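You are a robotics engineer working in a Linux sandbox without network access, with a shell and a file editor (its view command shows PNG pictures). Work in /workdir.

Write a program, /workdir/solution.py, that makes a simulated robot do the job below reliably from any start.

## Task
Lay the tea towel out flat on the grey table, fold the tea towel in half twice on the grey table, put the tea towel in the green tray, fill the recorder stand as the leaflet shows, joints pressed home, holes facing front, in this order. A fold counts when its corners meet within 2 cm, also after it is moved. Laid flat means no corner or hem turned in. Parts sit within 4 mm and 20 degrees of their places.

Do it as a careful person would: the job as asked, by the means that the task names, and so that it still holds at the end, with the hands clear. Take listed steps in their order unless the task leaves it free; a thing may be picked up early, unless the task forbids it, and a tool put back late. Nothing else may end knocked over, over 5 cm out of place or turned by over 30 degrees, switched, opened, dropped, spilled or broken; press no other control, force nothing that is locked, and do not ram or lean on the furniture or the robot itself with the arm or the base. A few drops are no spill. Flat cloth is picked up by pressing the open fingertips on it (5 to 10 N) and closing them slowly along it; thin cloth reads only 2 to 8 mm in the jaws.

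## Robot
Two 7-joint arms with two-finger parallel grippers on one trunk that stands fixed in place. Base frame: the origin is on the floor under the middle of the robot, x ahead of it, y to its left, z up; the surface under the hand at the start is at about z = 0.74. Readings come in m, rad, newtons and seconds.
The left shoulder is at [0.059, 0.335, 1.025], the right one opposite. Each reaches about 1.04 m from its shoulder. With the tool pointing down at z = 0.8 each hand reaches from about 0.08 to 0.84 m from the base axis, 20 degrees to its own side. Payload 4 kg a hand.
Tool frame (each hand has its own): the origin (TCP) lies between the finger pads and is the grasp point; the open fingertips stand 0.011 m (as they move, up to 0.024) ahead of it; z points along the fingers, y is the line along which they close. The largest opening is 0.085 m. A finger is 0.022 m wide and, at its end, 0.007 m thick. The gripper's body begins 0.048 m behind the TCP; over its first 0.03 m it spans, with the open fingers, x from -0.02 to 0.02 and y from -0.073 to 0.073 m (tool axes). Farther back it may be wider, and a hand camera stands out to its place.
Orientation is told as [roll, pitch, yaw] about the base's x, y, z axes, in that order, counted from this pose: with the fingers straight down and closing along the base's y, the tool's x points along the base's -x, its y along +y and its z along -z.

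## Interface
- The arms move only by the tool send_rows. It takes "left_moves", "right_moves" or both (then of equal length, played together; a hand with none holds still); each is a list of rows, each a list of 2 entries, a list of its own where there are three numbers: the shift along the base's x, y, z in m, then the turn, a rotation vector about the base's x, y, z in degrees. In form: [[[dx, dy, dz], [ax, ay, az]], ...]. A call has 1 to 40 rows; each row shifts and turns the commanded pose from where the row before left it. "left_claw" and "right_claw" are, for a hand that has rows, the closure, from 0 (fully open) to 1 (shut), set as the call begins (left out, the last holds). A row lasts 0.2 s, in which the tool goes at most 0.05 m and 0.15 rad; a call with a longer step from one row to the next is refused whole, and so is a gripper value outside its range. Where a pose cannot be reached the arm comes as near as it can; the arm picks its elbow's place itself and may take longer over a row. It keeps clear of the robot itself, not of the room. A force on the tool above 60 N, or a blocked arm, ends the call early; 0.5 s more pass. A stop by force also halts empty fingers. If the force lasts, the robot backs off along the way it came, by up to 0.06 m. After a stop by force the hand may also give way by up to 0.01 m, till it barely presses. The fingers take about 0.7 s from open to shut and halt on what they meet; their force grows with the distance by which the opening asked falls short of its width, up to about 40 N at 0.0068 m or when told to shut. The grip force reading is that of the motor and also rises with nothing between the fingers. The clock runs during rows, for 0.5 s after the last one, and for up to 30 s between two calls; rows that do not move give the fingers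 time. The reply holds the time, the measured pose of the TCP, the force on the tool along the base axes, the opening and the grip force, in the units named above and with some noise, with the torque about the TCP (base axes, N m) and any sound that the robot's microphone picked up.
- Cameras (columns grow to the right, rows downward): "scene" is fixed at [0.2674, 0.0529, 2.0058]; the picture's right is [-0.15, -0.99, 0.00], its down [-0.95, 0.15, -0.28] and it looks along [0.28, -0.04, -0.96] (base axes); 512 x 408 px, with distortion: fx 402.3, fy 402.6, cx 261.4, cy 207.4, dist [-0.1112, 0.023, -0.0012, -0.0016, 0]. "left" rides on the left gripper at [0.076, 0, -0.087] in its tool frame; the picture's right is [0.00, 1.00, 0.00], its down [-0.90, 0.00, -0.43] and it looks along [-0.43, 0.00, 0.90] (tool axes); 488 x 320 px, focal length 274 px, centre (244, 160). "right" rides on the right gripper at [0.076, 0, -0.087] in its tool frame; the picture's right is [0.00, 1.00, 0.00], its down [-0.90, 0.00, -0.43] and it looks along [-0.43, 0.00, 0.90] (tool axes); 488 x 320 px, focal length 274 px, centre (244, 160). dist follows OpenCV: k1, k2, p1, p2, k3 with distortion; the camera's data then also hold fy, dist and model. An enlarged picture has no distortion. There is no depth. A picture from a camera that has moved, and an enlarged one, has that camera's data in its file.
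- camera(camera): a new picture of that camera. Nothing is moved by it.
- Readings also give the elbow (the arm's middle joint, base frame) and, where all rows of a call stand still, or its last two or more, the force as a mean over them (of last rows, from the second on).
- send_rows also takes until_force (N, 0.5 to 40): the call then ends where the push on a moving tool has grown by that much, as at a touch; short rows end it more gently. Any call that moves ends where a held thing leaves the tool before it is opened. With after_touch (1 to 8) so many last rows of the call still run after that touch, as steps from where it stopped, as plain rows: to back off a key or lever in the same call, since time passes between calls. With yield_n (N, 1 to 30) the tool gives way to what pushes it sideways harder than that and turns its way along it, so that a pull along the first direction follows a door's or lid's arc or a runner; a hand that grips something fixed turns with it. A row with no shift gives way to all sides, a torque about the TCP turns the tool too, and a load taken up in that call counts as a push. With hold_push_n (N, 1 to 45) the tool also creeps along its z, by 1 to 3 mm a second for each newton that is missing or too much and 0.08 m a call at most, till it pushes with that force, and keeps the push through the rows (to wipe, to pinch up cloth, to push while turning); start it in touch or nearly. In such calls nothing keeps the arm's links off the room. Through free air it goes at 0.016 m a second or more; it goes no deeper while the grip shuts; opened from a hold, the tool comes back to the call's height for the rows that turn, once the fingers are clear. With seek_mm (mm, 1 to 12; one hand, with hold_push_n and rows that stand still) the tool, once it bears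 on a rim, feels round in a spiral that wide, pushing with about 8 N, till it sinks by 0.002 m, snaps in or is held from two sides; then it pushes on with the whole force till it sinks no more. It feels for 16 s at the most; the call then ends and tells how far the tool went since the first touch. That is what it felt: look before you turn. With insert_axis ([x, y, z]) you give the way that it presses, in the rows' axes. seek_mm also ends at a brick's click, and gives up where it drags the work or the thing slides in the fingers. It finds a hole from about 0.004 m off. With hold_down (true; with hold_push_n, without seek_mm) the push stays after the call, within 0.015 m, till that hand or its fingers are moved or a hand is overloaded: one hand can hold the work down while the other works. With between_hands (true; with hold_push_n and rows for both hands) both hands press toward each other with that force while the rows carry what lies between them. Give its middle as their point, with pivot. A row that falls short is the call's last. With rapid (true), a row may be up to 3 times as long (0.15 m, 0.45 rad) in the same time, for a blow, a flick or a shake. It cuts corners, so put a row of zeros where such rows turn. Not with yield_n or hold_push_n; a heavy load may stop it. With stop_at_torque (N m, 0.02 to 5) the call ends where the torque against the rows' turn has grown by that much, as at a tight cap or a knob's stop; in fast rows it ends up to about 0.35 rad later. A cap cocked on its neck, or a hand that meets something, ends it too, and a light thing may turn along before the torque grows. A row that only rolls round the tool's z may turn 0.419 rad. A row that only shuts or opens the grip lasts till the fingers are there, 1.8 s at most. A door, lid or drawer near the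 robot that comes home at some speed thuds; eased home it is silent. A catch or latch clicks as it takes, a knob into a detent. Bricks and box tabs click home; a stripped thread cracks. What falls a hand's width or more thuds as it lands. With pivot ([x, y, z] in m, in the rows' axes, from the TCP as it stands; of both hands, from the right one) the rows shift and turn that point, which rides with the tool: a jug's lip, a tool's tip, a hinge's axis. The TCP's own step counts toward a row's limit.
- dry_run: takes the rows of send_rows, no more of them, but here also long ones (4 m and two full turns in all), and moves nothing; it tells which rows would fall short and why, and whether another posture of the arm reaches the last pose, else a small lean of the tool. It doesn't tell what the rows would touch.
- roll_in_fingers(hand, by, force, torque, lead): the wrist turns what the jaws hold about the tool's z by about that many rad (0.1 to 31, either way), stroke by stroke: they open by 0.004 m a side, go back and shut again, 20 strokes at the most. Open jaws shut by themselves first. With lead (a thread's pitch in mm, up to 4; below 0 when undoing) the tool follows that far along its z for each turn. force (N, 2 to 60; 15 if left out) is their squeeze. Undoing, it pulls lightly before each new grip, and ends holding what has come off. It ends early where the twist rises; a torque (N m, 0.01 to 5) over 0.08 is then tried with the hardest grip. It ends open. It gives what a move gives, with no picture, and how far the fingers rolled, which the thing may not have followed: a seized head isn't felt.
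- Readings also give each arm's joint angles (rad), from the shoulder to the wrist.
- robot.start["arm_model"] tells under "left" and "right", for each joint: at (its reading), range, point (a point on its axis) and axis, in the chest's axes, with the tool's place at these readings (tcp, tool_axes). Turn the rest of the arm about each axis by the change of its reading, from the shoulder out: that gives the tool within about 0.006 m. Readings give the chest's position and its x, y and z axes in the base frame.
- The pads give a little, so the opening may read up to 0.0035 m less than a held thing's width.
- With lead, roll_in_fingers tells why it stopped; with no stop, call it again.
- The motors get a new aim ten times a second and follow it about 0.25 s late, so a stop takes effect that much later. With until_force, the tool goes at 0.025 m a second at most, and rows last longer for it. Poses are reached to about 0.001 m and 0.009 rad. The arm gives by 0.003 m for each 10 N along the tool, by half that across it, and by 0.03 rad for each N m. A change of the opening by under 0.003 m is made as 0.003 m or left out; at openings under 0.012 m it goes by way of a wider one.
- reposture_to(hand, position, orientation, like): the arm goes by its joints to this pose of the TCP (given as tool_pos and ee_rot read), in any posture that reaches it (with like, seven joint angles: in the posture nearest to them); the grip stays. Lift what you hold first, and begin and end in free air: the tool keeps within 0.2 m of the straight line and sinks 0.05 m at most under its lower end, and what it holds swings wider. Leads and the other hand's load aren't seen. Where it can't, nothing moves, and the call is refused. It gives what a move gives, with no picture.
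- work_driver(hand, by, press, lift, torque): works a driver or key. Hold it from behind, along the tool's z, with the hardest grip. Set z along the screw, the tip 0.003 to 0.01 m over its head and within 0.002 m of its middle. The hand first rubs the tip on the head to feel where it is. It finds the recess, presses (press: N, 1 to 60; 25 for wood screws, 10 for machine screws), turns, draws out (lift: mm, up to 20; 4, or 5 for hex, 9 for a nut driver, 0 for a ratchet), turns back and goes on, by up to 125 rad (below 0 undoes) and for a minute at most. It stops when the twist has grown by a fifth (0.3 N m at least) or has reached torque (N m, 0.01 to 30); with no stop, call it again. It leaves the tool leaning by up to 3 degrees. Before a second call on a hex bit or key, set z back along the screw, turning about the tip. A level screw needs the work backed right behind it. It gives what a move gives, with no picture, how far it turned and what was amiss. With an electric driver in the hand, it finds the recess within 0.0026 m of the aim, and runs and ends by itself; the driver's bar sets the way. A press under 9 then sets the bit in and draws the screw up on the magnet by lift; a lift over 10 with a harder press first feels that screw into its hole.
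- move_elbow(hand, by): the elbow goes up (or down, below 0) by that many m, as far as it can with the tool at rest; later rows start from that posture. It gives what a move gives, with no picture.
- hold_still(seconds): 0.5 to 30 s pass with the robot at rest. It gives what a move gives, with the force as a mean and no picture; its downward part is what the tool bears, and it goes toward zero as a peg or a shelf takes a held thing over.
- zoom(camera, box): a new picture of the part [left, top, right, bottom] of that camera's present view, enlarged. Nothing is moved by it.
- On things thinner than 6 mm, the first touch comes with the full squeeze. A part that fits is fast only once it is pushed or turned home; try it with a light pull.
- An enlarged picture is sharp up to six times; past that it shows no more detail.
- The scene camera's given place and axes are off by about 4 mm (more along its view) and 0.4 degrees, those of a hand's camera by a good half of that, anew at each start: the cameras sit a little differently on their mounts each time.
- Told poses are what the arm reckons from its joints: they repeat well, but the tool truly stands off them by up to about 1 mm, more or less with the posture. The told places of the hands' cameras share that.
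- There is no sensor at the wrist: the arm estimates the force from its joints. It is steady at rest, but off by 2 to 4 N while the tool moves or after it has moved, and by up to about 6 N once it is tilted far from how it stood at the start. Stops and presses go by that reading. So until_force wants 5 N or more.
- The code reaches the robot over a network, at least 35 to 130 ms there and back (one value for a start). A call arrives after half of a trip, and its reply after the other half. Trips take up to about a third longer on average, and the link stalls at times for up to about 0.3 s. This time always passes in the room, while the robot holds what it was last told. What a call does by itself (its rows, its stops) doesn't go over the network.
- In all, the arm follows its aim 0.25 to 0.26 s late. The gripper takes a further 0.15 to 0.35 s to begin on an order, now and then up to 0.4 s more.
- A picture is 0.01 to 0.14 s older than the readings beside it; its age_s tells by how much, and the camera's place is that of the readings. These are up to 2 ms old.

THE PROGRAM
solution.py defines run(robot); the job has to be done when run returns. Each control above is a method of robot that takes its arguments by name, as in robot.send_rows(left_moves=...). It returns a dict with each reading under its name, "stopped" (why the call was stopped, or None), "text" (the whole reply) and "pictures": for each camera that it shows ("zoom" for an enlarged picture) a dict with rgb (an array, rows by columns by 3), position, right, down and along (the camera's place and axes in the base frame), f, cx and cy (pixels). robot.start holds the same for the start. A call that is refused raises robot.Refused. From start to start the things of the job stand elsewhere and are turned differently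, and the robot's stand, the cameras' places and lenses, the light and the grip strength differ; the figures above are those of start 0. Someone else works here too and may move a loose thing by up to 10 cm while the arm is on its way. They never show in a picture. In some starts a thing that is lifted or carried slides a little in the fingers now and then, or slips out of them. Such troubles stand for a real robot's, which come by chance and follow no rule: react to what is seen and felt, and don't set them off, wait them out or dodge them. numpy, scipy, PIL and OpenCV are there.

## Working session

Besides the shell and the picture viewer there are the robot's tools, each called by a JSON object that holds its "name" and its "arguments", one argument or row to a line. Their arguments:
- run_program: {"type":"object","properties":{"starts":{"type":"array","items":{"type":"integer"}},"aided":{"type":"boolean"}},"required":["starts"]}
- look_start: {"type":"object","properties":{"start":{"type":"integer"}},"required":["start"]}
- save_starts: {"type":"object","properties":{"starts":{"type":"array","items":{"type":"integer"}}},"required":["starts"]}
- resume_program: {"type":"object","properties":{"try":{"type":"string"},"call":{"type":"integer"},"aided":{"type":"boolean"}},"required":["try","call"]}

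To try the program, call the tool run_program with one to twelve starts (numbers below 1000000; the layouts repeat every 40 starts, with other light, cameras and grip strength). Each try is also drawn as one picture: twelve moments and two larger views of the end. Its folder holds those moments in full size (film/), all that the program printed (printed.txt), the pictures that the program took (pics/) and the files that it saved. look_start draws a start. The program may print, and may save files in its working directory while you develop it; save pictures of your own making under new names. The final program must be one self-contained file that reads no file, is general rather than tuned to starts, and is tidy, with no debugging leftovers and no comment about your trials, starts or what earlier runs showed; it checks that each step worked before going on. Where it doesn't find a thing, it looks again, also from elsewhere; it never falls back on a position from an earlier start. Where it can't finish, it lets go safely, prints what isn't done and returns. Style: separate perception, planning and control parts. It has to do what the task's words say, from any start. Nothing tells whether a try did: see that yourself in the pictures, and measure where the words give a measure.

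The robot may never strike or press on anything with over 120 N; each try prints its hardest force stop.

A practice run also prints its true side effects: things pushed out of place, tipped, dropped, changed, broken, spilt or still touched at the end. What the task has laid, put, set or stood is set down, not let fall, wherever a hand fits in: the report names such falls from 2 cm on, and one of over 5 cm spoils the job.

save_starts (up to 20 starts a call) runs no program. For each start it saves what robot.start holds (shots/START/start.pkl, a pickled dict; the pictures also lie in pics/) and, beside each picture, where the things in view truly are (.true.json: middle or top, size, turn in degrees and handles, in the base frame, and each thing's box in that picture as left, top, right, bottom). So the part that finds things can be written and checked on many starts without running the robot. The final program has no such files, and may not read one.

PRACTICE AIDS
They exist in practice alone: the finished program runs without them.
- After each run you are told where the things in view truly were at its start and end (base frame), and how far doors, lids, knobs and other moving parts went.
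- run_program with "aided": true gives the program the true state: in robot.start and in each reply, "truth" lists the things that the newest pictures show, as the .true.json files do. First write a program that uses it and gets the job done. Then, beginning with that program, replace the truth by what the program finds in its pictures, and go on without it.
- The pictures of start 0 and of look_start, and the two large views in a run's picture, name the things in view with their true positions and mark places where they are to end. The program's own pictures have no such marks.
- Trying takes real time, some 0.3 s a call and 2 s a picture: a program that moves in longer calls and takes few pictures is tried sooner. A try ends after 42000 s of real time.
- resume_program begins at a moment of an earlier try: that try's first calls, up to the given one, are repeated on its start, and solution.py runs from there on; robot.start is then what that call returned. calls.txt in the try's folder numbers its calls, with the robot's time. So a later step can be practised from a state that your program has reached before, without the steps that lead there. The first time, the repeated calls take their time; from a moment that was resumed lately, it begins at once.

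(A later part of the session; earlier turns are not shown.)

View /workdir/view/a.png

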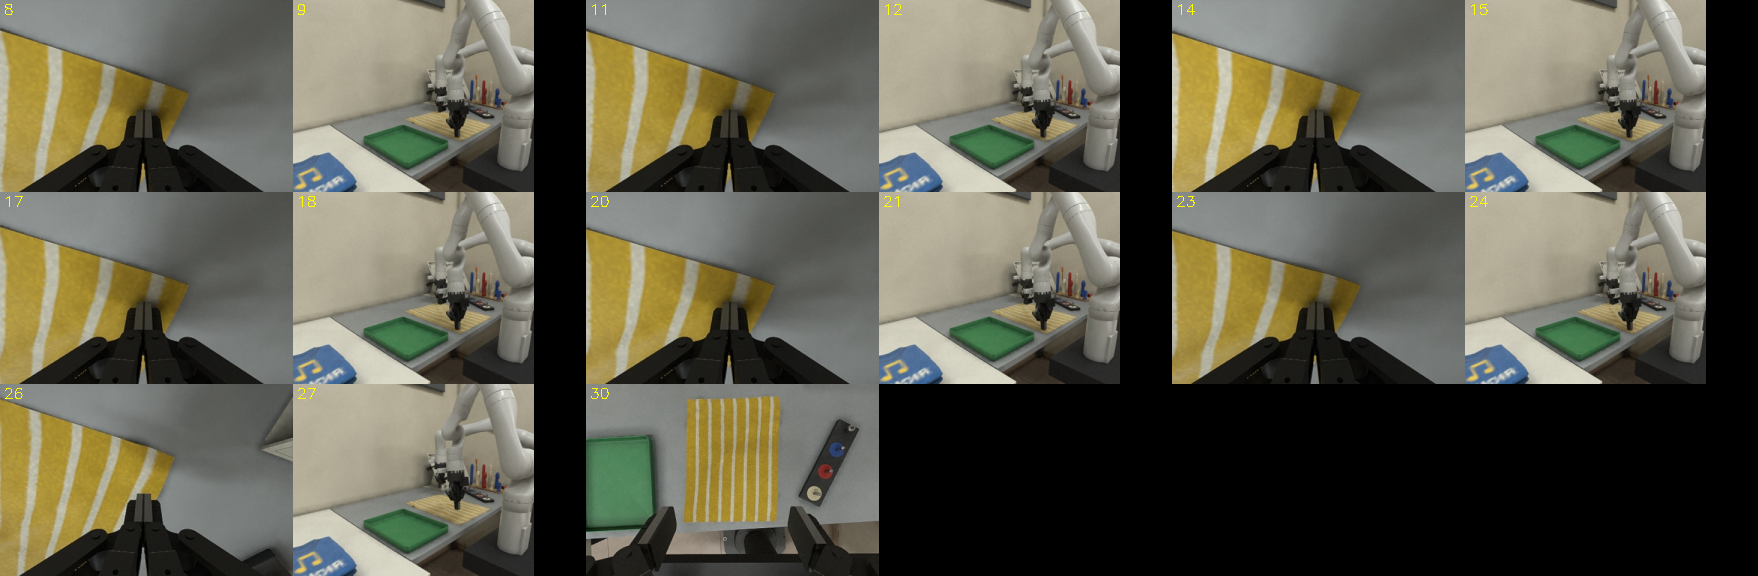

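```bash
cd /workdir && cat dev/x4.py && cat dev/b.sh && cat dev/x3.py && wc -l src/*.py && cat src/80_towel.py
```

```text
def test(robot):
    arms,job=resumed(robot,'036_start36'); L=job.lane; job.place=L.world([.22,0]); arms.watch=0
    C=job.see().sheet().corners; a,b=C[1],C[3]; u=unit(a-b)
    P={'left':tip_pose('left',at_height(a-.04*u,TABLE_Z+TOUCHING),180),'right':tip_pose('right',at_height(b+.04*u,TABLE_Z+TOUCHING),200)}
    job.press(P,0,10)
    def note():
        arms.picture('right'); arms.keep('scene',robot.camera(camera='scene')); C=np.array(arms.truth['tea towel']['own_corners']); log('NOTE',round(1000*length(arms.pose('left').p-arms.pose('right').p)),round((arms.force('right')-arms.force('left'))[:2]@u/2,1),[int(1000*length(C[i]-C[j])) for i,j in ((0,3),(1,2),(0,1),(2,3),(0,2),(1,3))],arms.truth['tea towel']['top_z'])
    note()
    for k in range(5):
        arms.send({h:[[[*(SIDE[h]*u*.001),0],[0,0,0]]]*2 for h in HANDS},hold_push_n=10); note()
    job.lift_off(HANDS); note(); job.see()
#!/bin/bash
cd /workdir; cat dev/xr.py dev/$1.py > /tmp/x.py; python dev/build.py dev /tmp/x.py; python -m py_compile solution.py


def run(robot):
    try:
        arms=Arms(robot); scene,pics=survey(arms)
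        pickle.dump((arms.mount,arms.grey,[(f.origin,f.angle) for f in (scene.table,scene.tray,scene.leaflet,scene.stand,scene.board)]),open('state.pkl','wb'))
        job=TowelJob(arms,scene); log('lane',job.lane)
        job.slide_tray(tray_berth(scene.table))
        arms.watch=1; job.stow(job.fold_twice(job.spread()))
    except Exception:
        import traceback; log(traceback.format_exc())
    finally: pickle.dump(KEEP,open('views.pkl','wb'))
    89 src/00_head.py
   132 src/10_picture.py
   176 src/20_scene.py
   156 src/30_towel.py
   254 src/40_parts.py
   254 src/50_reach.py
    54 src/55_scene.py
   214 src/60_cloth.py
   149 src/65_grasps.py
   124 src/70_arms.py
    62 src/75_survey.py
   216 src/80_towel.py
   300 src/90_recorder.py
  2180 total


STANDBY = Pose([0.42, -0.37, 1.1], 180)
LIGHT_PRESS, PRESS, FIRM_PRESS = 6, 8, 16
SWEEP_OPENING = 0.07


class TowelJob(Worker):
    """Lays the towel out, folds it twice and puts it in the tray."""

    def __init__(self, arms, scene):
        super().__init__(arms, scene)
        self.lane = towel_lane(scene)
        self.place = self.lane.world([0.27, -0.08])

    def see(self, size=0.6, distance=0.52):
        """Looks at the towel from above, and again where it is if the picture does not show all of it."""
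        self.travel('right', STANDBY)
        elsewhere, in_part = [self.scene.table.world([-0.05, y]) for y in (0.05, 0.3, -0.15)], False
        for _ in range(6):
            target = at_height(self.place - 0.1 * size * self.lane.axes[0], CLOTH_Z)
            above = self.look('left', target, 180, 0, distance, size)
            towel = above and Towel([above], Frame(self.place, self.lane.angle))
            if towel and towel.area > 0.01:
                self.place = towel.centre
                if in_part or above.shows(above.pixels(at_height(self.place + 1.04 * (towel.outline - self.place), CLOTH_Z))).all():
                    self.tell(towel)  # DBG
                    return towel
                in_part = True
            elif elsewhere:
                self.place = elsewhere.pop(0)
            size, distance = 0.6, 0.54
        raise Trouble('the towel was not found')

    def tell(self, towel):  # DBG
        s, T = towel.sheet(), self.arms.truth.get('tea towel'); log('SEE area', towel.area, 'sides', s.sides, 'fault', s.fault, 'skew', abs(s.skew))  # DBG
        if T: C = np.array(T['own_corners']); log('TRUE open', T['lies_open'], 'top', T['top_z'], '03 12 01 23 02 13', [int(1000 * length(C[i] - C[j])) for i, j in ((0, 3), (1, 2), (0, 1), (2, 3), (0, 2), (1, 3))])  # DBG
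  # DBG
    def see_from_aside(self, towel):
        pose, target, turn = self.arms.pose('left'), at_height(towel.centre, CLOTH_Z), turned([1, 0, 0], -16)
        aside = Pose.of(target + turn @ (pose.p - target), turn @ pose.axes)
        if in_reach('left', aside):
            self.arms.go({'left': aside})
            towel.aside = self.arms.close_up('left', target, 0.5)

    def slide_tray(self, goal):
        """Slides the tray by its rim, first across the table and then along it, or back the same way."""
        self.travel('right', STANDBY)
        table = self.scene.table
        for _ in range(4):
            tray = self.see_tray()
            if length(tray.origin - goal.origin) < 0.015 and abs(tray.angle - goal.angle) < 6:
                return
            inner, outer = sorted((table.local(frame.origin) for frame in (tray, goal)), key=lambda place: place[1])
            poses = tray_slide([tray, Frame(table.world([inner[0], outer[1]]), table.angle), goal])
            self.travel('left', poses[0].backed(0.05), but='tray', opening=0.03)
            if not self.arms.move({'left': poses[0]}, until_force=10):
                self.arms.stay(['left'], opening=0)
                if self.arms.gap('left') > 0.0008:
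                    self.arms.move(*({'left': pose} for pose in poses[1:]), step=0.02)
                self.arms.stay(['left'], opening=0.02)
            self.lift_off(['left'])
        raise Trouble('the tray did not slide')

    def see_tray(self):
        for place, distance in ((self.scene.tray.origin, 0.48), (self.scene.table.world([-0.08, 0.38]), 0.58)):
            picture = self.look('left', at_height(place, TABLE_Z), 180, 0, distance)
            tray = picture and find_tray([picture], self.scene.table)
            log('tray', tray, self.arms.truth.get('green tray', {}).get('centre'))  # DBG
            if tray:
                self.scene.tray = tray
                return tray
        raise Trouble('the tray was not found')

    def lift_off(self, hands, by=0.06):
        self.arms.move({hand: self.arms.pose(hand).backed(by) for hand in hands}, step=0.02)

    def press(self, poses, opening, force):
        """Brings the fingertips down on the cloth and presses."""
        poses = {hand: pose.backed(finger_reach(opening) - finger_reach(0)) for hand, pose in poses.items()}
        above = {hand: pose.backed(0.08) for hand, pose in poses.items()}
        left, right = above.get('left', REST['left']), above.get('right', STANDBY)
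        self.travel('left', left.shifted(unit(left.p - right.p) * max(0, 0.26 - length(left.p - right.p))), opening=opening)
        if 'right' in poses:
            self.travel('right', right, hand_balls(opening), opening=opening)
        self.arms.move(above, poses, step=0.025)
        if not self.arms.arrived(poses, 0.03):
            raise Trouble('a hand did not get down to the towel')
        self.arms.stay(poses, 3, hold_push_n=force)

    def work_jaws(self, toward, start, end, force):
        """Closes or opens pressing jaws slowly. The finger on the side that `toward` points to, if any, stays in its place."""
        openings = np.linspace(start, end, int(abs(end - start) / 0.012) + 2)
        for before, opening in zip(openings, openings[1:]):
            rows = {hand: [[[*(way * (before - opening) / 4), 0], [0, 0, 0]]] * 2 for hand, way in toward.items()}
            self.arms.send(rows, opening=opening, hold_push_n=force)

    def drag(self, legs, opening=DRAG_OPENING, force=LIGHT_PRESS):
        """Presses the fingertips on the cloth, slides it through the legs and lifts the hands off."""
        if legs is None:
            raise Trouble('the towel cannot be slid from where it lies')
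        self.press(legs[0], opening, force)
        sunk = {hand: self.arms.pose(hand).p - pose.p for hand, pose in legs[0].items()}
        self.arms.move(*({hand: leg[hand].shifted(sunk[hand]) for hand in leg} for leg in legs[1:]), step=0.01, rest=1,
                       hold_push_n=force)
        self.lift_off(legs[0])
        self.place = np.mean([pose.p[:2] for pose in legs[-1].values()], 0)

    def check_hold(self, hands, least=0.0008):
        if min(map(self.arms.gap, hands)) < least:
            raise Trouble('the towel slipped out of the fingers')

    def spread(self):
        """Straightens a short hem, lays the towel out by it and smooths it, until it lies flat; returns it as seen then."""
        lane, line, last = self.lane, hem_line(self.lane), None
        for _ in range(12):
            towel = self.see()
            if towel.is_flat():
                return towel
            self.see_from_aside(towel)
            obstacles, hem = self.scene.obstacles(), best_hem(towel, lane)
            x, askew = lane.local(hem.frame.origin)[0], wrap(hem.frame.angle - lane.angle)
            to = HEM_MARGIN + TOWEL_SIZE[0] if last == 'laid' else np.clip(x + 0.03, 0.28, line)
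            pinches, legs = hem.pinches(obstacles), hem.straightening(Frame(lane.world([to, 0]), lane.angle), obstacles)
            log('HEM', last, hem.width, 'x', x, round(askew), [(round(c.inward), round(c.sharp, 2), round(c.free, 2), round(c.height, 3)) for c in map(hem.corners.get, HANDS)], bool(pinches), bool(legs), 'off', [int(1000 * np.linalg.norm(np.array(self.arms.truth['tea towel']['own_corners'])[:, :2] - c.tip, axis=1).min()) for c in map(hem.corners.get, HANDS) if self.arms.truth])  # DBG
            if pinches and last == 'straightened':
                self.lay_out(hem, pinches)
                last = 'laid'
            elif legs and -50 < askew < 100 and (x < line + 0.06 or towel.area > 0.07):
                self.drag(legs, 0)
                self.place, last = lane.world([to - 0.16, 0]), 'smoothed' if last == 'laid' else 'straightened'
            else:
                goal = lane.world([line - length(hem.frame.origin - towel.centre), 0])
                self.drag(dragging(towel.centre, goal, -np.clip(askew, -100, 100), obstacles))
                last = None
        raise Trouble('the towel does not lie flat')

    def lay_out(self, hem, pinches):
        """Lifts the towel by two tips until it hangs free, and draws it onto the lane over the table's edge."""
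        lane = self.lane
        self.press(pinches, PINCH_OPENING, PRESS)
        self.work_jaws({hand: heading(corner.inward) for hand, corner in hem.corners.items()}, PINCH_OPENING, 0, PRESS)
        self.lift_off(HANDS, 0.05)
        left, right = (self.arms.pose(hand).backed(-FINGERTIP).p[:2] for hand in HANDS)
        width, x = length(left - right), hem_line(lane) - 0.05
        way = [(x - 0.06, 0.22), (x - 0.12, 0.4), (-OFF_EDGE, 0.4), *np.linspace((-OFF_EDGE, 0.27), (x - 0.08, 0.05), 4), (x, 0)]
        legs = carrying(lane, width, way)
        self.arms.go(*legs[:3], step=0.025)
        self.arms.stay(HANDS, 3)
        self.spy()  # DBG
        self.check_hold(HANDS)
        self.arms.go(*legs[3:], step=0.025)
        self.arms.stay(HANDS, 3, hold_push_n=LIGHT_PRESS)
        self.work_jaws({hand: -heading(lane.angle + 45 * SIDE[hand]) for hand in HANDS}, 0, PINCH_OPENING, LIGHT_PRESS)
        self.lift_off(HANDS)
        self.place = lane.world([x - 0.12, 0])

    def square_up(self, sheet):
        """Pulls the weave square, for the corners of a skewed towel cannot meet."""
        for _ in range(3):
            legs = squaring(sheet, self.scene.obstacles())
            if abs(sheet.skew) > 0.003 and legs:
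                self.drag(legs, 0, 10)
                sheet = self.see().sheet()
        return sheet

    def fold(self, sheet):
        """Pinches both ends of the towel's middle line, lifts it so that the halves hang together, and lays it down."""
        far, left, near, right = sheet.middles
        crease, hang = Frame((left + right) / 2, bearing(left - right) - 90), length(far - near) / 2 - RIDGE_HEIGHT
        legs = folding(crease, length(left - right) - 2 * CREASE_INSET, hang, self.lane, self.scene.obstacles())
        if legs is None:
            raise Trouble('the middle of the towel is out of reach')
        self.press(legs[0], FOLD_OPENING, FIRM_PRESS)
        self.work_jaws(dict.fromkeys(HANDS, np.zeros(2)), FOLD_OPENING, 0.014, FIRM_PRESS)
        for hand in HANDS: self.arms.close_up(hand, self.arms.pose(hand).p - .01 * UP, .08)  # DBG
        self.arms.stay(HANDS, 3, hold_push_n=LIGHT_PRESS)
        self.arms.stay(HANDS, 2, opening=0, hold_push_n=LIGHT_PRESS)
        for hand in HANDS: self.arms.close_up(hand, self.arms.pose(hand).p - .01 * UP, .08)  # DBG
        self.lift_off(HANDS, 0.02)
        self.arms.go(*legs[1:7], step=0.02)
        self.arms.stay(HANDS, 3)
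        self.spy()  # DBG
        self.check_hold(HANDS)
        self.arms.go(*legs[7:], step=0.015)
        self.arms.stay(HANDS, opening=0.04)
        self.lift_off(HANDS)
        self.place = (legs[-1]['left'].p + legs[-1]['right'].p)[:2] / 2 - hang / 2 * self.lane.axes[0]

    def fold_twice(self, towel):
        self.fold(self.square_up(towel.sheet()))
        self.drag(turning(self.see(0.4).sheet().frame, self.lane, self.scene.obstacles()))
        self.fold(self.see(0.5).sheet())
        return self.see(0.3, 0.45)

    def stow(self, towel):
        """Turns the crease toward the tray, gathers it up and draws the towel low over the rim."""
        tray, middle = self.scene.tray, towel.sheet().frame
        self.drag(dragging(middle.origin, tray.world([0, -0.27]), wrap(tray.angle + 90 - middle.angle), self.scene.obstacles()))
        sheet = self.see(0.3, 0.45).sheet()
        crease = Frame(sheet.middles[1], bearing(sheet.corners[0] - sheet.corners[1]) + 90)
        self.press({'left': pinch_pose('left', crease.world([0.008 - SWEEP_OPENING / 2, 0]), crease.angle, 180)}, SWEEP_OPENING, PRESS)
        self.work_jaws({'left': -crease.axes[0]}, SWEEP_OPENING, 0, PRESS)
        way = ((-0.19, 0.05), (-0.07, 0.05), (0, 0.045), (0.02, 0.03), (0.02, 0.012))
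        self.arms.move(*({'left': Pose(at_height(tray.world([0, y]), TABLE_Z + FINGERTIP + height), tray.angle + 180)} for y, height in way), step=0.01)
        self.arms.stay(['left'], 3, hold_push_n=LIGHT_PRESS)
        self.work_jaws({'left': -tray.axes[1]}, 0.008, 0.06, LIGHT_PRESS)
        self.lift_off(['left'])
        self.place = tray.origin
        self.see(0.3, 0.45)

    def spy(self):  # DBG
        arms = self.arms; r = arms.robot; c = r.camera(camera='scene')['pictures']['scene']; arms.calls += 1  # DBG
        d = (arms.pose('left').p + arms.pose('right').p) / 2; d[2] = (d[2] + .74) / 2; h = d[2] - .62; d = d - c['position']  # DBG
        u, v = np.array([c['cx'], c['cy']]) + c['f'] * np.array([d @ c['right'], d @ c['down']]) / (d @ c['along']); h *= c['f'] / (d @ c['along']); H, W = c['rgb'].shape[:2]  # DBG
        with contextlib.suppress(Exception): arms.keep('scene', r.zoom(camera='scene', box=[int(np.clip(a, 0, m)) for a, m in zip((u - 1.3 * h, v - h, u + 1.3 * h, v + h), (W, H, W, H))]))  # DBG
```

```bash
cd /workdir && cat src/60_cloth.py && cat src/30_towel.py
```

```text
FINGERTIP = 0.022
TOUCH_Z = TABLE_Z + 0.029
PINCH_OPENING = 0.052
CORNER_INSET = 0.045
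CREASE_INSET = 0.022
FOLD_OPENING = 0.044
DRAG_OPENING = 0.066
RIDGE_HEIGHT = 0.016
TIP_INSET = 0.018
HEM_MARGIN = 0.02
OFF_EDGE = 0.022
TOUCHING = TOUCH_Z - TABLE_Z - FINGERTIP


def towel_lane(scene):
    """The frame, on the table's front edge, of a strip beside the stand and the leaflet that takes the open towel."""
    table = scene.table
    things = ((scene.stand, STAND_SIZE), (scene.leaflet, LEAFLET_SIZE + 0.02), (scene.board, BOARD_SIZE + 0.08))
    free_from = max(table.local(frame.corners(size))[:, 1].max() for frame, size in things)
    for margin in (0.07, 0.055, 0.04):
        lane = Frame(table.world([-TABLE_SIZE[0] / 2, free_from + margin + TOWEL_SIZE[1] / 2]), table.angle)
        if length(lane.world(TOWEL_SIZE * [1, -0.42]) - SHOULDER['right'][:2]) < 0.77:
            break
    return lane


def tray_berth(table):
    """Where the tray waits, at the table's front left, while the towel needs the room."""
    return Frame(table.world((TABLE_SIZE - TRAY_SIZE - [0.05, 0.03]) * [-0.5, 0.5]), table.angle)


def tray_slide(frames):
    """Poses of the left hand on the tray's left rim, all with one lean, for the tray in each of the frames."""
    for lean in sorted(range(-30, 45, 2), key=abs):
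        poses = [Pose(at_height(frame.world([0, TRAY_SIZE[1] / 2 - 0.0015]), TRAY_RIM_Z + 0.007), frame.angle + 180,
                      lean * heading(frame.angle)) for frame in frames]
        if all(in_reach('left', pose) and in_reach('left', pose.backed(0.05)) for pose in poses):
            return poses
    raise Trouble('the tray is out of reach')


def arm_balls(hand, pose, opening):
    """Balls that fill the forearm and the hand, save the fingertips."""
    wrist, balls = pose.backed(WRIST_TO_TCP).p, hand_balls(opening)
    forearm = [[*(wrist - far * forearm_to(wrist - SHOULDER[hand])), 0.046] for far in np.arange(0, FOREARM, 0.04)]
    return np.concatenate([placed(balls[balls[:, 2] < -0.01], pose), forearm])


def room_for(hand, pose, opening, obstacles):
    """The clearance of the arm in the pose and on the way down to it."""
    balls = arm_balls(hand, pose, opening)
    return clearance(np.concatenate([balls, balls - 0.07 * np.r_[pose.axes[:, 2], 0]]), obstacles)


def room_between(leg, opening):
    left, right = (arm_balls(hand, leg[hand], opening) for hand in HANDS)
    return float((np.linalg.norm(left[:, None, :3] - right[:, :3], axis=2) - left[:, 3:] - right[:, 3]).min())


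def pinch_pose(hand, place, jaw_line, near_yaw, obstacles=()):
    """A pose with both fingertips on the table, either side of the place along the line; None if there is none."""
    yaw = near_yaw + wrap(jaw_line + 90 - near_yaw, 90)
    for lean in sorted(range(-44, 45, 2), key=abs):
        pose = Pose(at_height(place, TOUCH_Z), yaw, lean * heading(yaw))
        if in_reach(hand, pose) and room_for(hand, pose, PINCH_OPENING, obstacles) > 0.008:
            return pose
    return None


def tip_pose(hand, point, yaw, obstacles=(), ways=(0,)):
    """A pose with the shut fingertips at the point, leaned no more than need be; None if there is none."""
    outward = bearing(np.asarray(point) - SHOULDER[hand])
    for lean, way in itertools.product(sorted(range(-50, 71, 2), key=abs), ways):
        pose = Pose(point, yaw, lean * heading(outward + way)).backed(FINGERTIP)
        if in_reach(hand, pose) and (not obstacles or room_for(hand, pose, 0, obstacles) > 0.015):
            return pose
    return None


def hem_line(lane):
    """How far along the lane a hem may lie for the hands to stand nearly upright on its corners."""
    return next((x for x in np.arange(0.38, 0.28, -0.01) if length(lane.world([x, -0.12]) - SHOULDER['right'][:2]) < 0.73), 0.28)


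def corner_yaw(hand):
    """The yaw, counted from the lane, at which the jaws close along the diagonal of a far corner."""
    return 180 - 45 * SIDE[hand]


@dataclass(eq=False)
class Hem:
    """Two tips of the towel, by the hand that takes each."""
    corners: dict

    @property
    def width(self):
        return length(self.corners['left'].tip - self.corners['right'].tip)

    @property
    def frame(self):
        """The middle between the tips, facing out of the towel."""
        left, right = (self.corners[hand].tip for hand in HANDS)
        return Frame((left + right) / 2, wrap(bearing(left - right) - 90))

    def pinches(self, obstacles):
        """Poses that pinch the two tips along their diagonals; None if one of them cannot be reached."""
        poses = {hand: pinch_pose(hand, corner.tip + CORNER_INSET * heading(corner.inward), corner.inward,
                                  self.frame.angle + corner_yaw(hand), obstacles) for hand, corner in self.corners.items()}
        return None if None in poses.values() or room_between(poses, PINCH_OPENING) < 0.02 else poses

    def straightening(self, goal, obstacles):
        """Legs for two fingertips that press on the tips and draw the hem straight at the goal; None if there are none."""
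        start, ways = self.frame, {}
        for hand, corner in self.corners.items():
            inset, inward = TIP_INSET + min(corner.height, 0.02) / 2, -135 * SIDE[hand]
            turn = np.clip(wrap(start.angle + inward - corner.inward), -50, 50)
            ways[hand] = np.linspace((*start.local(corner.tip + inset * heading(corner.inward)), 180 - turn),
                                     (*([0, SIDE[hand] * TOWEL_SIZE[1] / 2] + inset * heading(inward)), 180), 5)
        legs = []
        for i, (*place, angle) in enumerate(np.linspace((*start.origin, start.angle), (*goal.origin, goal.angle), 5)):
            legs.append({hand: tip_pose(hand, at_height(Frame(np.array(place), angle).world(way[i, :2]), TABLE_Z + TOUCHING),
                                        angle + way[i, 2], obstacles, (0, -30, 30)) for hand, way in ways.items()})
        return None if any(None in leg.values() or room_between(leg, 0) < 0.03 for leg in legs) else legs


def best_hem(towel, lane):
    """The likeliest short hem, and if it can be one that faces along the lane."""
    hems = [(merit, Hem({'right': first, 'left': last})) for merit, first, last in towel.hems()]
    if not hems:
        raise Trouble('no hem of the towel was found')
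    return max(hems, key=lambda item: item[0] - 2 * (abs(wrap(item[1].frame.angle - lane.angle - 25)) > 80))[1]


def squaring(sheet, obstacles):
    """Legs for two fingertips that stretch the shorter diagonal, farther than it springs back; None if there are none."""
    left, right = sheet.corners[[1, 3] if sheet.skew > 0 else [0, 2]]
    along, legs = unit(left - right), []
    for inset in (0.045, 0.045 - 0.35 * (abs(sheet.skew) + 0.011)):
        legs.append({hand: tip_pose(hand, at_height(corner - SIDE[hand] * inset * along, TABLE_Z + TOUCHING), 180, obstacles,
                                    (0, -30, 30)) for hand, corner in zip(HANDS, (left, right))})
    return None if any(None in leg.values() for leg in legs) else legs


def dragging(start, goal, turn, obstacles):
    """Legs for one open hand that presses on cloth, slides it to the goal and turns it; None if there are none."""
    options = []
    for hand, yaw in itertools.product(HANDS, range(60, 301, 30)):
        way = np.linspace((*start, yaw - turn / 2), (*goal, yaw + turn / 2), 5)
        poses = [pinch_pose(hand, row[:2], row[2] + 90, row[2], obstacles) for row in way]
        if None not in poses:
            effort = max(length(pose.lean) for pose in poses) + abs(yaw - 180) / 30 + 5 * (hand == 'right')
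            options.append((effort, [{hand: pose} for pose in poses]))
    return min(options, key=lambda option: option[0])[1] if options else None


def holding(frame, height, grips, obstacles):
    """Poses on a frame's y axis, tipped about it no more than need be; `grips` holds each hand's y, yaw and lean along y."""
    for pitch in sorted(range(-36, 37, 3), key=abs) if height > TOUCHING else [0]:
        leg = {}
        for hand, (y, yaw, lean) in grips.items():
            pose = Pose(at_height(frame.world([0, y]), TABLE_Z + FINGERTIP + height), frame.angle + yaw, lean * frame.axes[1])
            leg[hand] = Pose.of(pose.p, turned(at_height(frame.axes[1], 0.0), pitch) @ pose.axes, pose.yaw)
        if all(in_reach(*item) for item in leg.items()) and (len(leg) == 1 or room_between(leg, DRAG_OPENING) > 0.02) \
                and all(room_for(*item, DRAG_OPENING, obstacles) > 0.012 for item in leg.items()):
            return leg
    return None


def folding(crease, width, hang, lane, obstacles):
    """Legs that take up the ends of a crease, let the halves hang, and draw them onto the lane over the table's edge."""
    inward = -0.07 * crease.axes[0] * (crease.origin[0] > 0.5)
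    across = np.linspace((*(crease.origin + inward), crease.angle), (*lane.world([-OFF_EDGE, 0]), lane.angle), 5)
    way = [(-OFF_EDGE, max(hang - 0.07, 0.04)), (0.05, 0.04), (max(hang + 0.04, 0.17, 0.49 - lane.origin[0]), 0.03)]
    stations = [(crease, TOUCHING), (crease, 0.05), *((Frame(row[:2], row[2]), hang + 0.025) for row in across),
                *((Frame(lane.world([x, 0]), lane.angle), height) for x, height in way)]
    return two_handed(stations, width, obstacles)


def turning(middle, lane, obstacles):
    """Legs that slide the halved towel round to where both hands can take it for the second fold; None if there are none."""
    for x, angle in ((0.2, -55), (0.18, -70), (0.17, -90), (0.24, -55)):
        goal = Frame(lane.world([x, 0]), lane.angle + angle)
        way = np.linspace((*middle.origin, middle.angle), (*goal.origin, goal.angle), 7)
        legs = two_handed([(Frame(row[:2], row[2]), TOUCHING) for row in way], 0.21, obstacles)
        if legs and all(folding(Frame(lane.world([x + off, 0]), goal.angle + 90), 0.15, 0.13, lane, obstacles) for off in (-0.012, 0.012)):
            return legs
    return None


def two_handed(stations, width, obstacles):
    """Legs for hands that hold cloth `width` apart on the y axis of a moving frame without twisting it; None if there are none."""
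    for right_lean, left_lean, left_yaw, right_yaw in itertools.product((0, 8, 16), (0, -8, 8), (270, 90), (90, 270)):
        legs = []
        for frame, height in stations:
            y = width / 2 - 0.002 * (height > TOUCHING)
            legs.append(holding(frame, height, {'left': (y, left_yaw, left_lean), 'right': (-y, right_yaw, right_lean)}, obstacles))
            if legs[-1] is None:
                break
        else:
            return legs
    return None


def carrying(lane, width, way):
    """Legs that take two corners, `width` apart, along a way of (x, height) in the lane; at height 0 they are on the table."""
    def pose(hand, x, height):
        place, yaw = lane.world([x, SIDE[hand] * width / 2]), lane.angle + corner_yaw(hand)
        return tip_pose(hand, at_height(place, TABLE_Z + height), yaw) if height else pinch_pose(hand, place, yaw + 90, yaw)

    legs = [{hand: pose(hand, *station) for hand in HANDS} for station in way]
    if any(None in leg.values() for leg in legs):
        raise Trouble('the towel cannot be carried there')
    return legs

TOWEL_SIZE = np.array([0.39, 0.292])
STRIPES = 7
STRIPE_FROM_HEM = 0.03
STRIPE_WIDTH = 0.009
CLOTH_Z = TABLE_Z + 0.002


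@dataclass(eq=False)
class Corner:
    """A tip of the towel's outline; `sharp` and `free` tell how like a flat corner it is, close to it and farther in."""
    tip: np.ndarray
    inward: float
    sharp: float
    free: float
    height: float


@dataclass(eq=False)
class Sheet:
    """Four straight sides fitted to the towel's outline; `fault` is how far the outline strays from them."""
    corners: np.ndarray
    fault: float

    @property
    def middles(self):
        """The middles of the far, left, near and right side."""
        return (self.corners + np.roll(self.corners, 1, 0)) / 2

    @property
    def frame(self):
        far, _, near, _ = self.middles
        return Frame(self.corners.mean(0), bearing(far - near))

    @property
    def sides(self):
        return np.linalg.norm(self.corners - np.roll(self.corners, 1, 0), axis=1)

    @property
    def skew(self):
        """How much longer the diagonal from the far left corner is than the other one."""
        return length(self.corners[0] - self.corners[2]) - length(self.corners[1] - self.corners[3])

    def misfit(self, size):
        return float(np.abs(self.sides - np.tile(size[::-1], 2)).max())


class Towel:
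    """The towel as a picture from above shows it; a second picture gives the heights of its tips."""

    def __init__(self, pictures, frame, aside=None, z=CLOTH_Z, step=0.001):
        self.above, self.aside = pictures[0], aside
        self.grid = Grid(frame, (0.7, 0.7), step)
        self.yellow = mosaic(pictures, self.grid, 'yellow', z)
        cloth = cv2.morphologyEx((self.yellow > 0.5).astype(np.uint8), cv2.MORPH_OPEN, self.grid.disc(0.003))
        joined = cv2.morphologyEx(cloth, cv2.MORPH_CLOSE, self.grid.disc(0.024))
        labels, count = ndimage.label(joined)
        sizes = ndimage.sum(joined, labels, range(count + 1))
        self.mask = ndimage.binary_fill_holes((labels == np.argmax(sizes)) & (joined > 0))
        self.area = self.mask.sum() * step ** 2
        if self.area > 0.005:
            self.yellow *= cv2.dilate(self.mask.astype(np.uint8), self.grid.disc(0.007))
            line = max(cv2.findContours(self.mask.astype(np.uint8), cv2.RETR_EXTERNAL, cv2.CHAIN_APPROX_NONE)[0], key=len)
            self.outline = self.grid.world(line[:, 0, ::-1])
            self.centre = self.grid.world(ndimage.center_of_mass(self.mask))

    def sheet(self):
        frame = self.grid.frame
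        frame = Frame(self.centre, frame.angle + wrap(cv2.minAreaRect(self.outline.astype(np.float32))[2] - frame.angle, 45))
        points, lines = frame.local(self.outline), []
        scaled = points / np.abs(points).max(0)
        for angle in range(0, 360, 90):
            out, along = heading(angle), heading(angle + 90)
            side = points[scaled @ out > 1.1 * np.abs(scaled @ along)]
            slope, offset = np.polyfit(side @ along, side @ out, 1) if len(side) > 5 else (0, 0)
            lines.append([*(out - slope * along), -offset])
        crossings = np.cross(lines, np.roll(lines, -1, 0))
        corners = frame.world(crossings[:, :2] / crossings[:, 2:])
        rim = np.concatenate([np.linspace(a, b, 200) for a, b in zip(corners, np.roll(corners, 1, 0))])
        apart = np.linalg.norm(rim[:, None] - self.outline, axis=2)
        return Sheet(corners, float(max(apart.min(0).max(), apart.min(1).max())))

    def is_flat(self):
        sheet = self.sheet()
        return self.area > 0.96 * TOWEL_SIZE.prod() and sheet.fault < 0.012 and sheet.misfit(TOWEL_SIZE) < 0.012

    def corner_match(self, frame, turn, reach):
        """How like a flat corner with its first stripe the cloth looks, up to `reach` from the tip; 1 at best.

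        The frame points inward from the tip; `turn` is 1 where a short hem ends, going anticlockwise, and -1 where it begins.
        """
        steps = np.arange(-0.011, reach, 0.002)
        along, across = np.meshgrid(steps, steps, indexing='ij')
        inside = (along > 0) & (across > 0)
        off_stripe = np.abs(across - STRIPE_FROM_HEM) - STRIPE_WIDTH / 2
        yellow = self.grid.read(self.yellow, Frame(frame.origin, frame.angle - 45 * turn).world(np.stack([along, turn * across], -1)))
        near_tip = along + across < 0.024
        faults = [1 - yellow[inside & (off_stripe > 0.001)].mean(), 1 - yellow[inside & near_tip].mean(),
                  yellow[inside & (off_stripe < -0.001)].mean(), yellow[across < 0].mean(), yellow[along < 0].mean()]
        return 1 - float(np.dot(faults, [1, 0.5, 0.5, 1, 1]))

    def raised(self, place):
        """The point on the line of sight through a place at which both pictures show the same cloth."""
        if self.aside is None:
            return at_height(place, CLOTH_Z)
        patch = at_height(Grid(Frame(place, 0), (0.024, 0.024), 0.001).points, CLOTH_Z)
        first, pixels = self.above.sample(self.above.like('yellow'), patch)[0], self.above.pixels(patch)

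        def misfit(z):
            second, seen = self.aside.sample(self.aside.like('yellow'), self.above.on_plane(pixels, z))
            return np.abs(first - second).mean() if seen.all() else 1.0

        return self.above.on_plane(self.above.pixels(at_height(place, CLOTH_Z)), min(np.arange(0, 0.05, 0.002) + TABLE_Z, key=misfit))

    def corner(self, tip, inward, turn):
        frame, sharp = max((polished(Frame(tip, inward + more), lambda f: self.corner_match(f, turn, 0.04), 0.003, 6)
                            for more in (-12, 12)), key=lambda result: result[1])
        if length(frame.origin - tip) > 0.012:
            frame = Frame(tip, inward)
            sharp = self.corner_match(frame, turn, 0.04)
        point = self.raised(frame.world([0.005, 0]))
        return Corner(point[:2] - 0.005 * heading(frame.angle), frame.angle, sharp, self.corner_match(frame, turn, 0.062),
                      point[2] - TABLE_Z)

    def tips(self):
        """The outline's pointed places, as their number in it and their inward direction."""
        line, span = self.outline, int(0.014 / self.grid.step)
        back, ahead = unit(np.roll(line, span, 0) - line), unit(np.roll(line, -span, 0) - line)
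        bend = np.degrees(np.arctan2(ahead[:, 0] * back[:, 1] - ahead[:, 1] * back[:, 0], -(back * ahead).sum(1)))
        bend = ndimage.gaussian_filter1d(bend, 2, mode='wrap')
        peaks = np.flatnonzero((bend == ndimage.maximum_filter1d(bend, 2 * span, mode='wrap')) & (bend > 30))
        return [(i, bearing(ahead[i] - back[i]) + 90) for i in peaks]

    def stripe_ends(self):
        """1 at each place of the outline where a stripe runs out, and below 0 where one runs along it."""
        along = unit(np.roll(self.outline, -6, 0) - np.roll(self.outline, 6, 0))
        white = self.grid.read(self.yellow, self.outline + 0.004 * along[:, ::-1] * [-1, 1]) < 0.5
        marks = np.zeros(len(white))
        for run, in ndimage.find_objects(ndimage.label(white)[0]):
            size = (run.stop - run.start) * self.grid.step
            marks[(run.start + run.stop) // 2] = float(size > 0.003) if size < 0.022 else -size / 0.04
        return marks

    def hems(self):
        """Pairs of tips, anticlockwise, the most like the ends of a short hem first."""
        tips, marks, pairs = self.tips(), self.stripe_ends(), []
        corners = {(i, turn): self.corner(self.outline[i], inward, turn) for i, inward in tips for turn in (-1, 1)}
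        for (i, _), (j, _) in itertools.permutations(tips, 2):
            first, last = corners[i, -1], corners[j, 1]
            between = np.arange(i, i + (j - i) % len(marks)) % len(marks)
            way, chord = cv2.arcLength(self.outline[between][::5].astype(np.float32), False), length(first.tip - last.tip)
            if 0.15 < chord < 0.32:
                merit = first.sharp + last.sharp - 0.2 * abs(marks[between].sum() - STRIPES) - 10 * max(0, way - 0.31)
                pairs.append((merit, first, last))
        return sorted(pairs, key=lambda pair: -pair[0])
```

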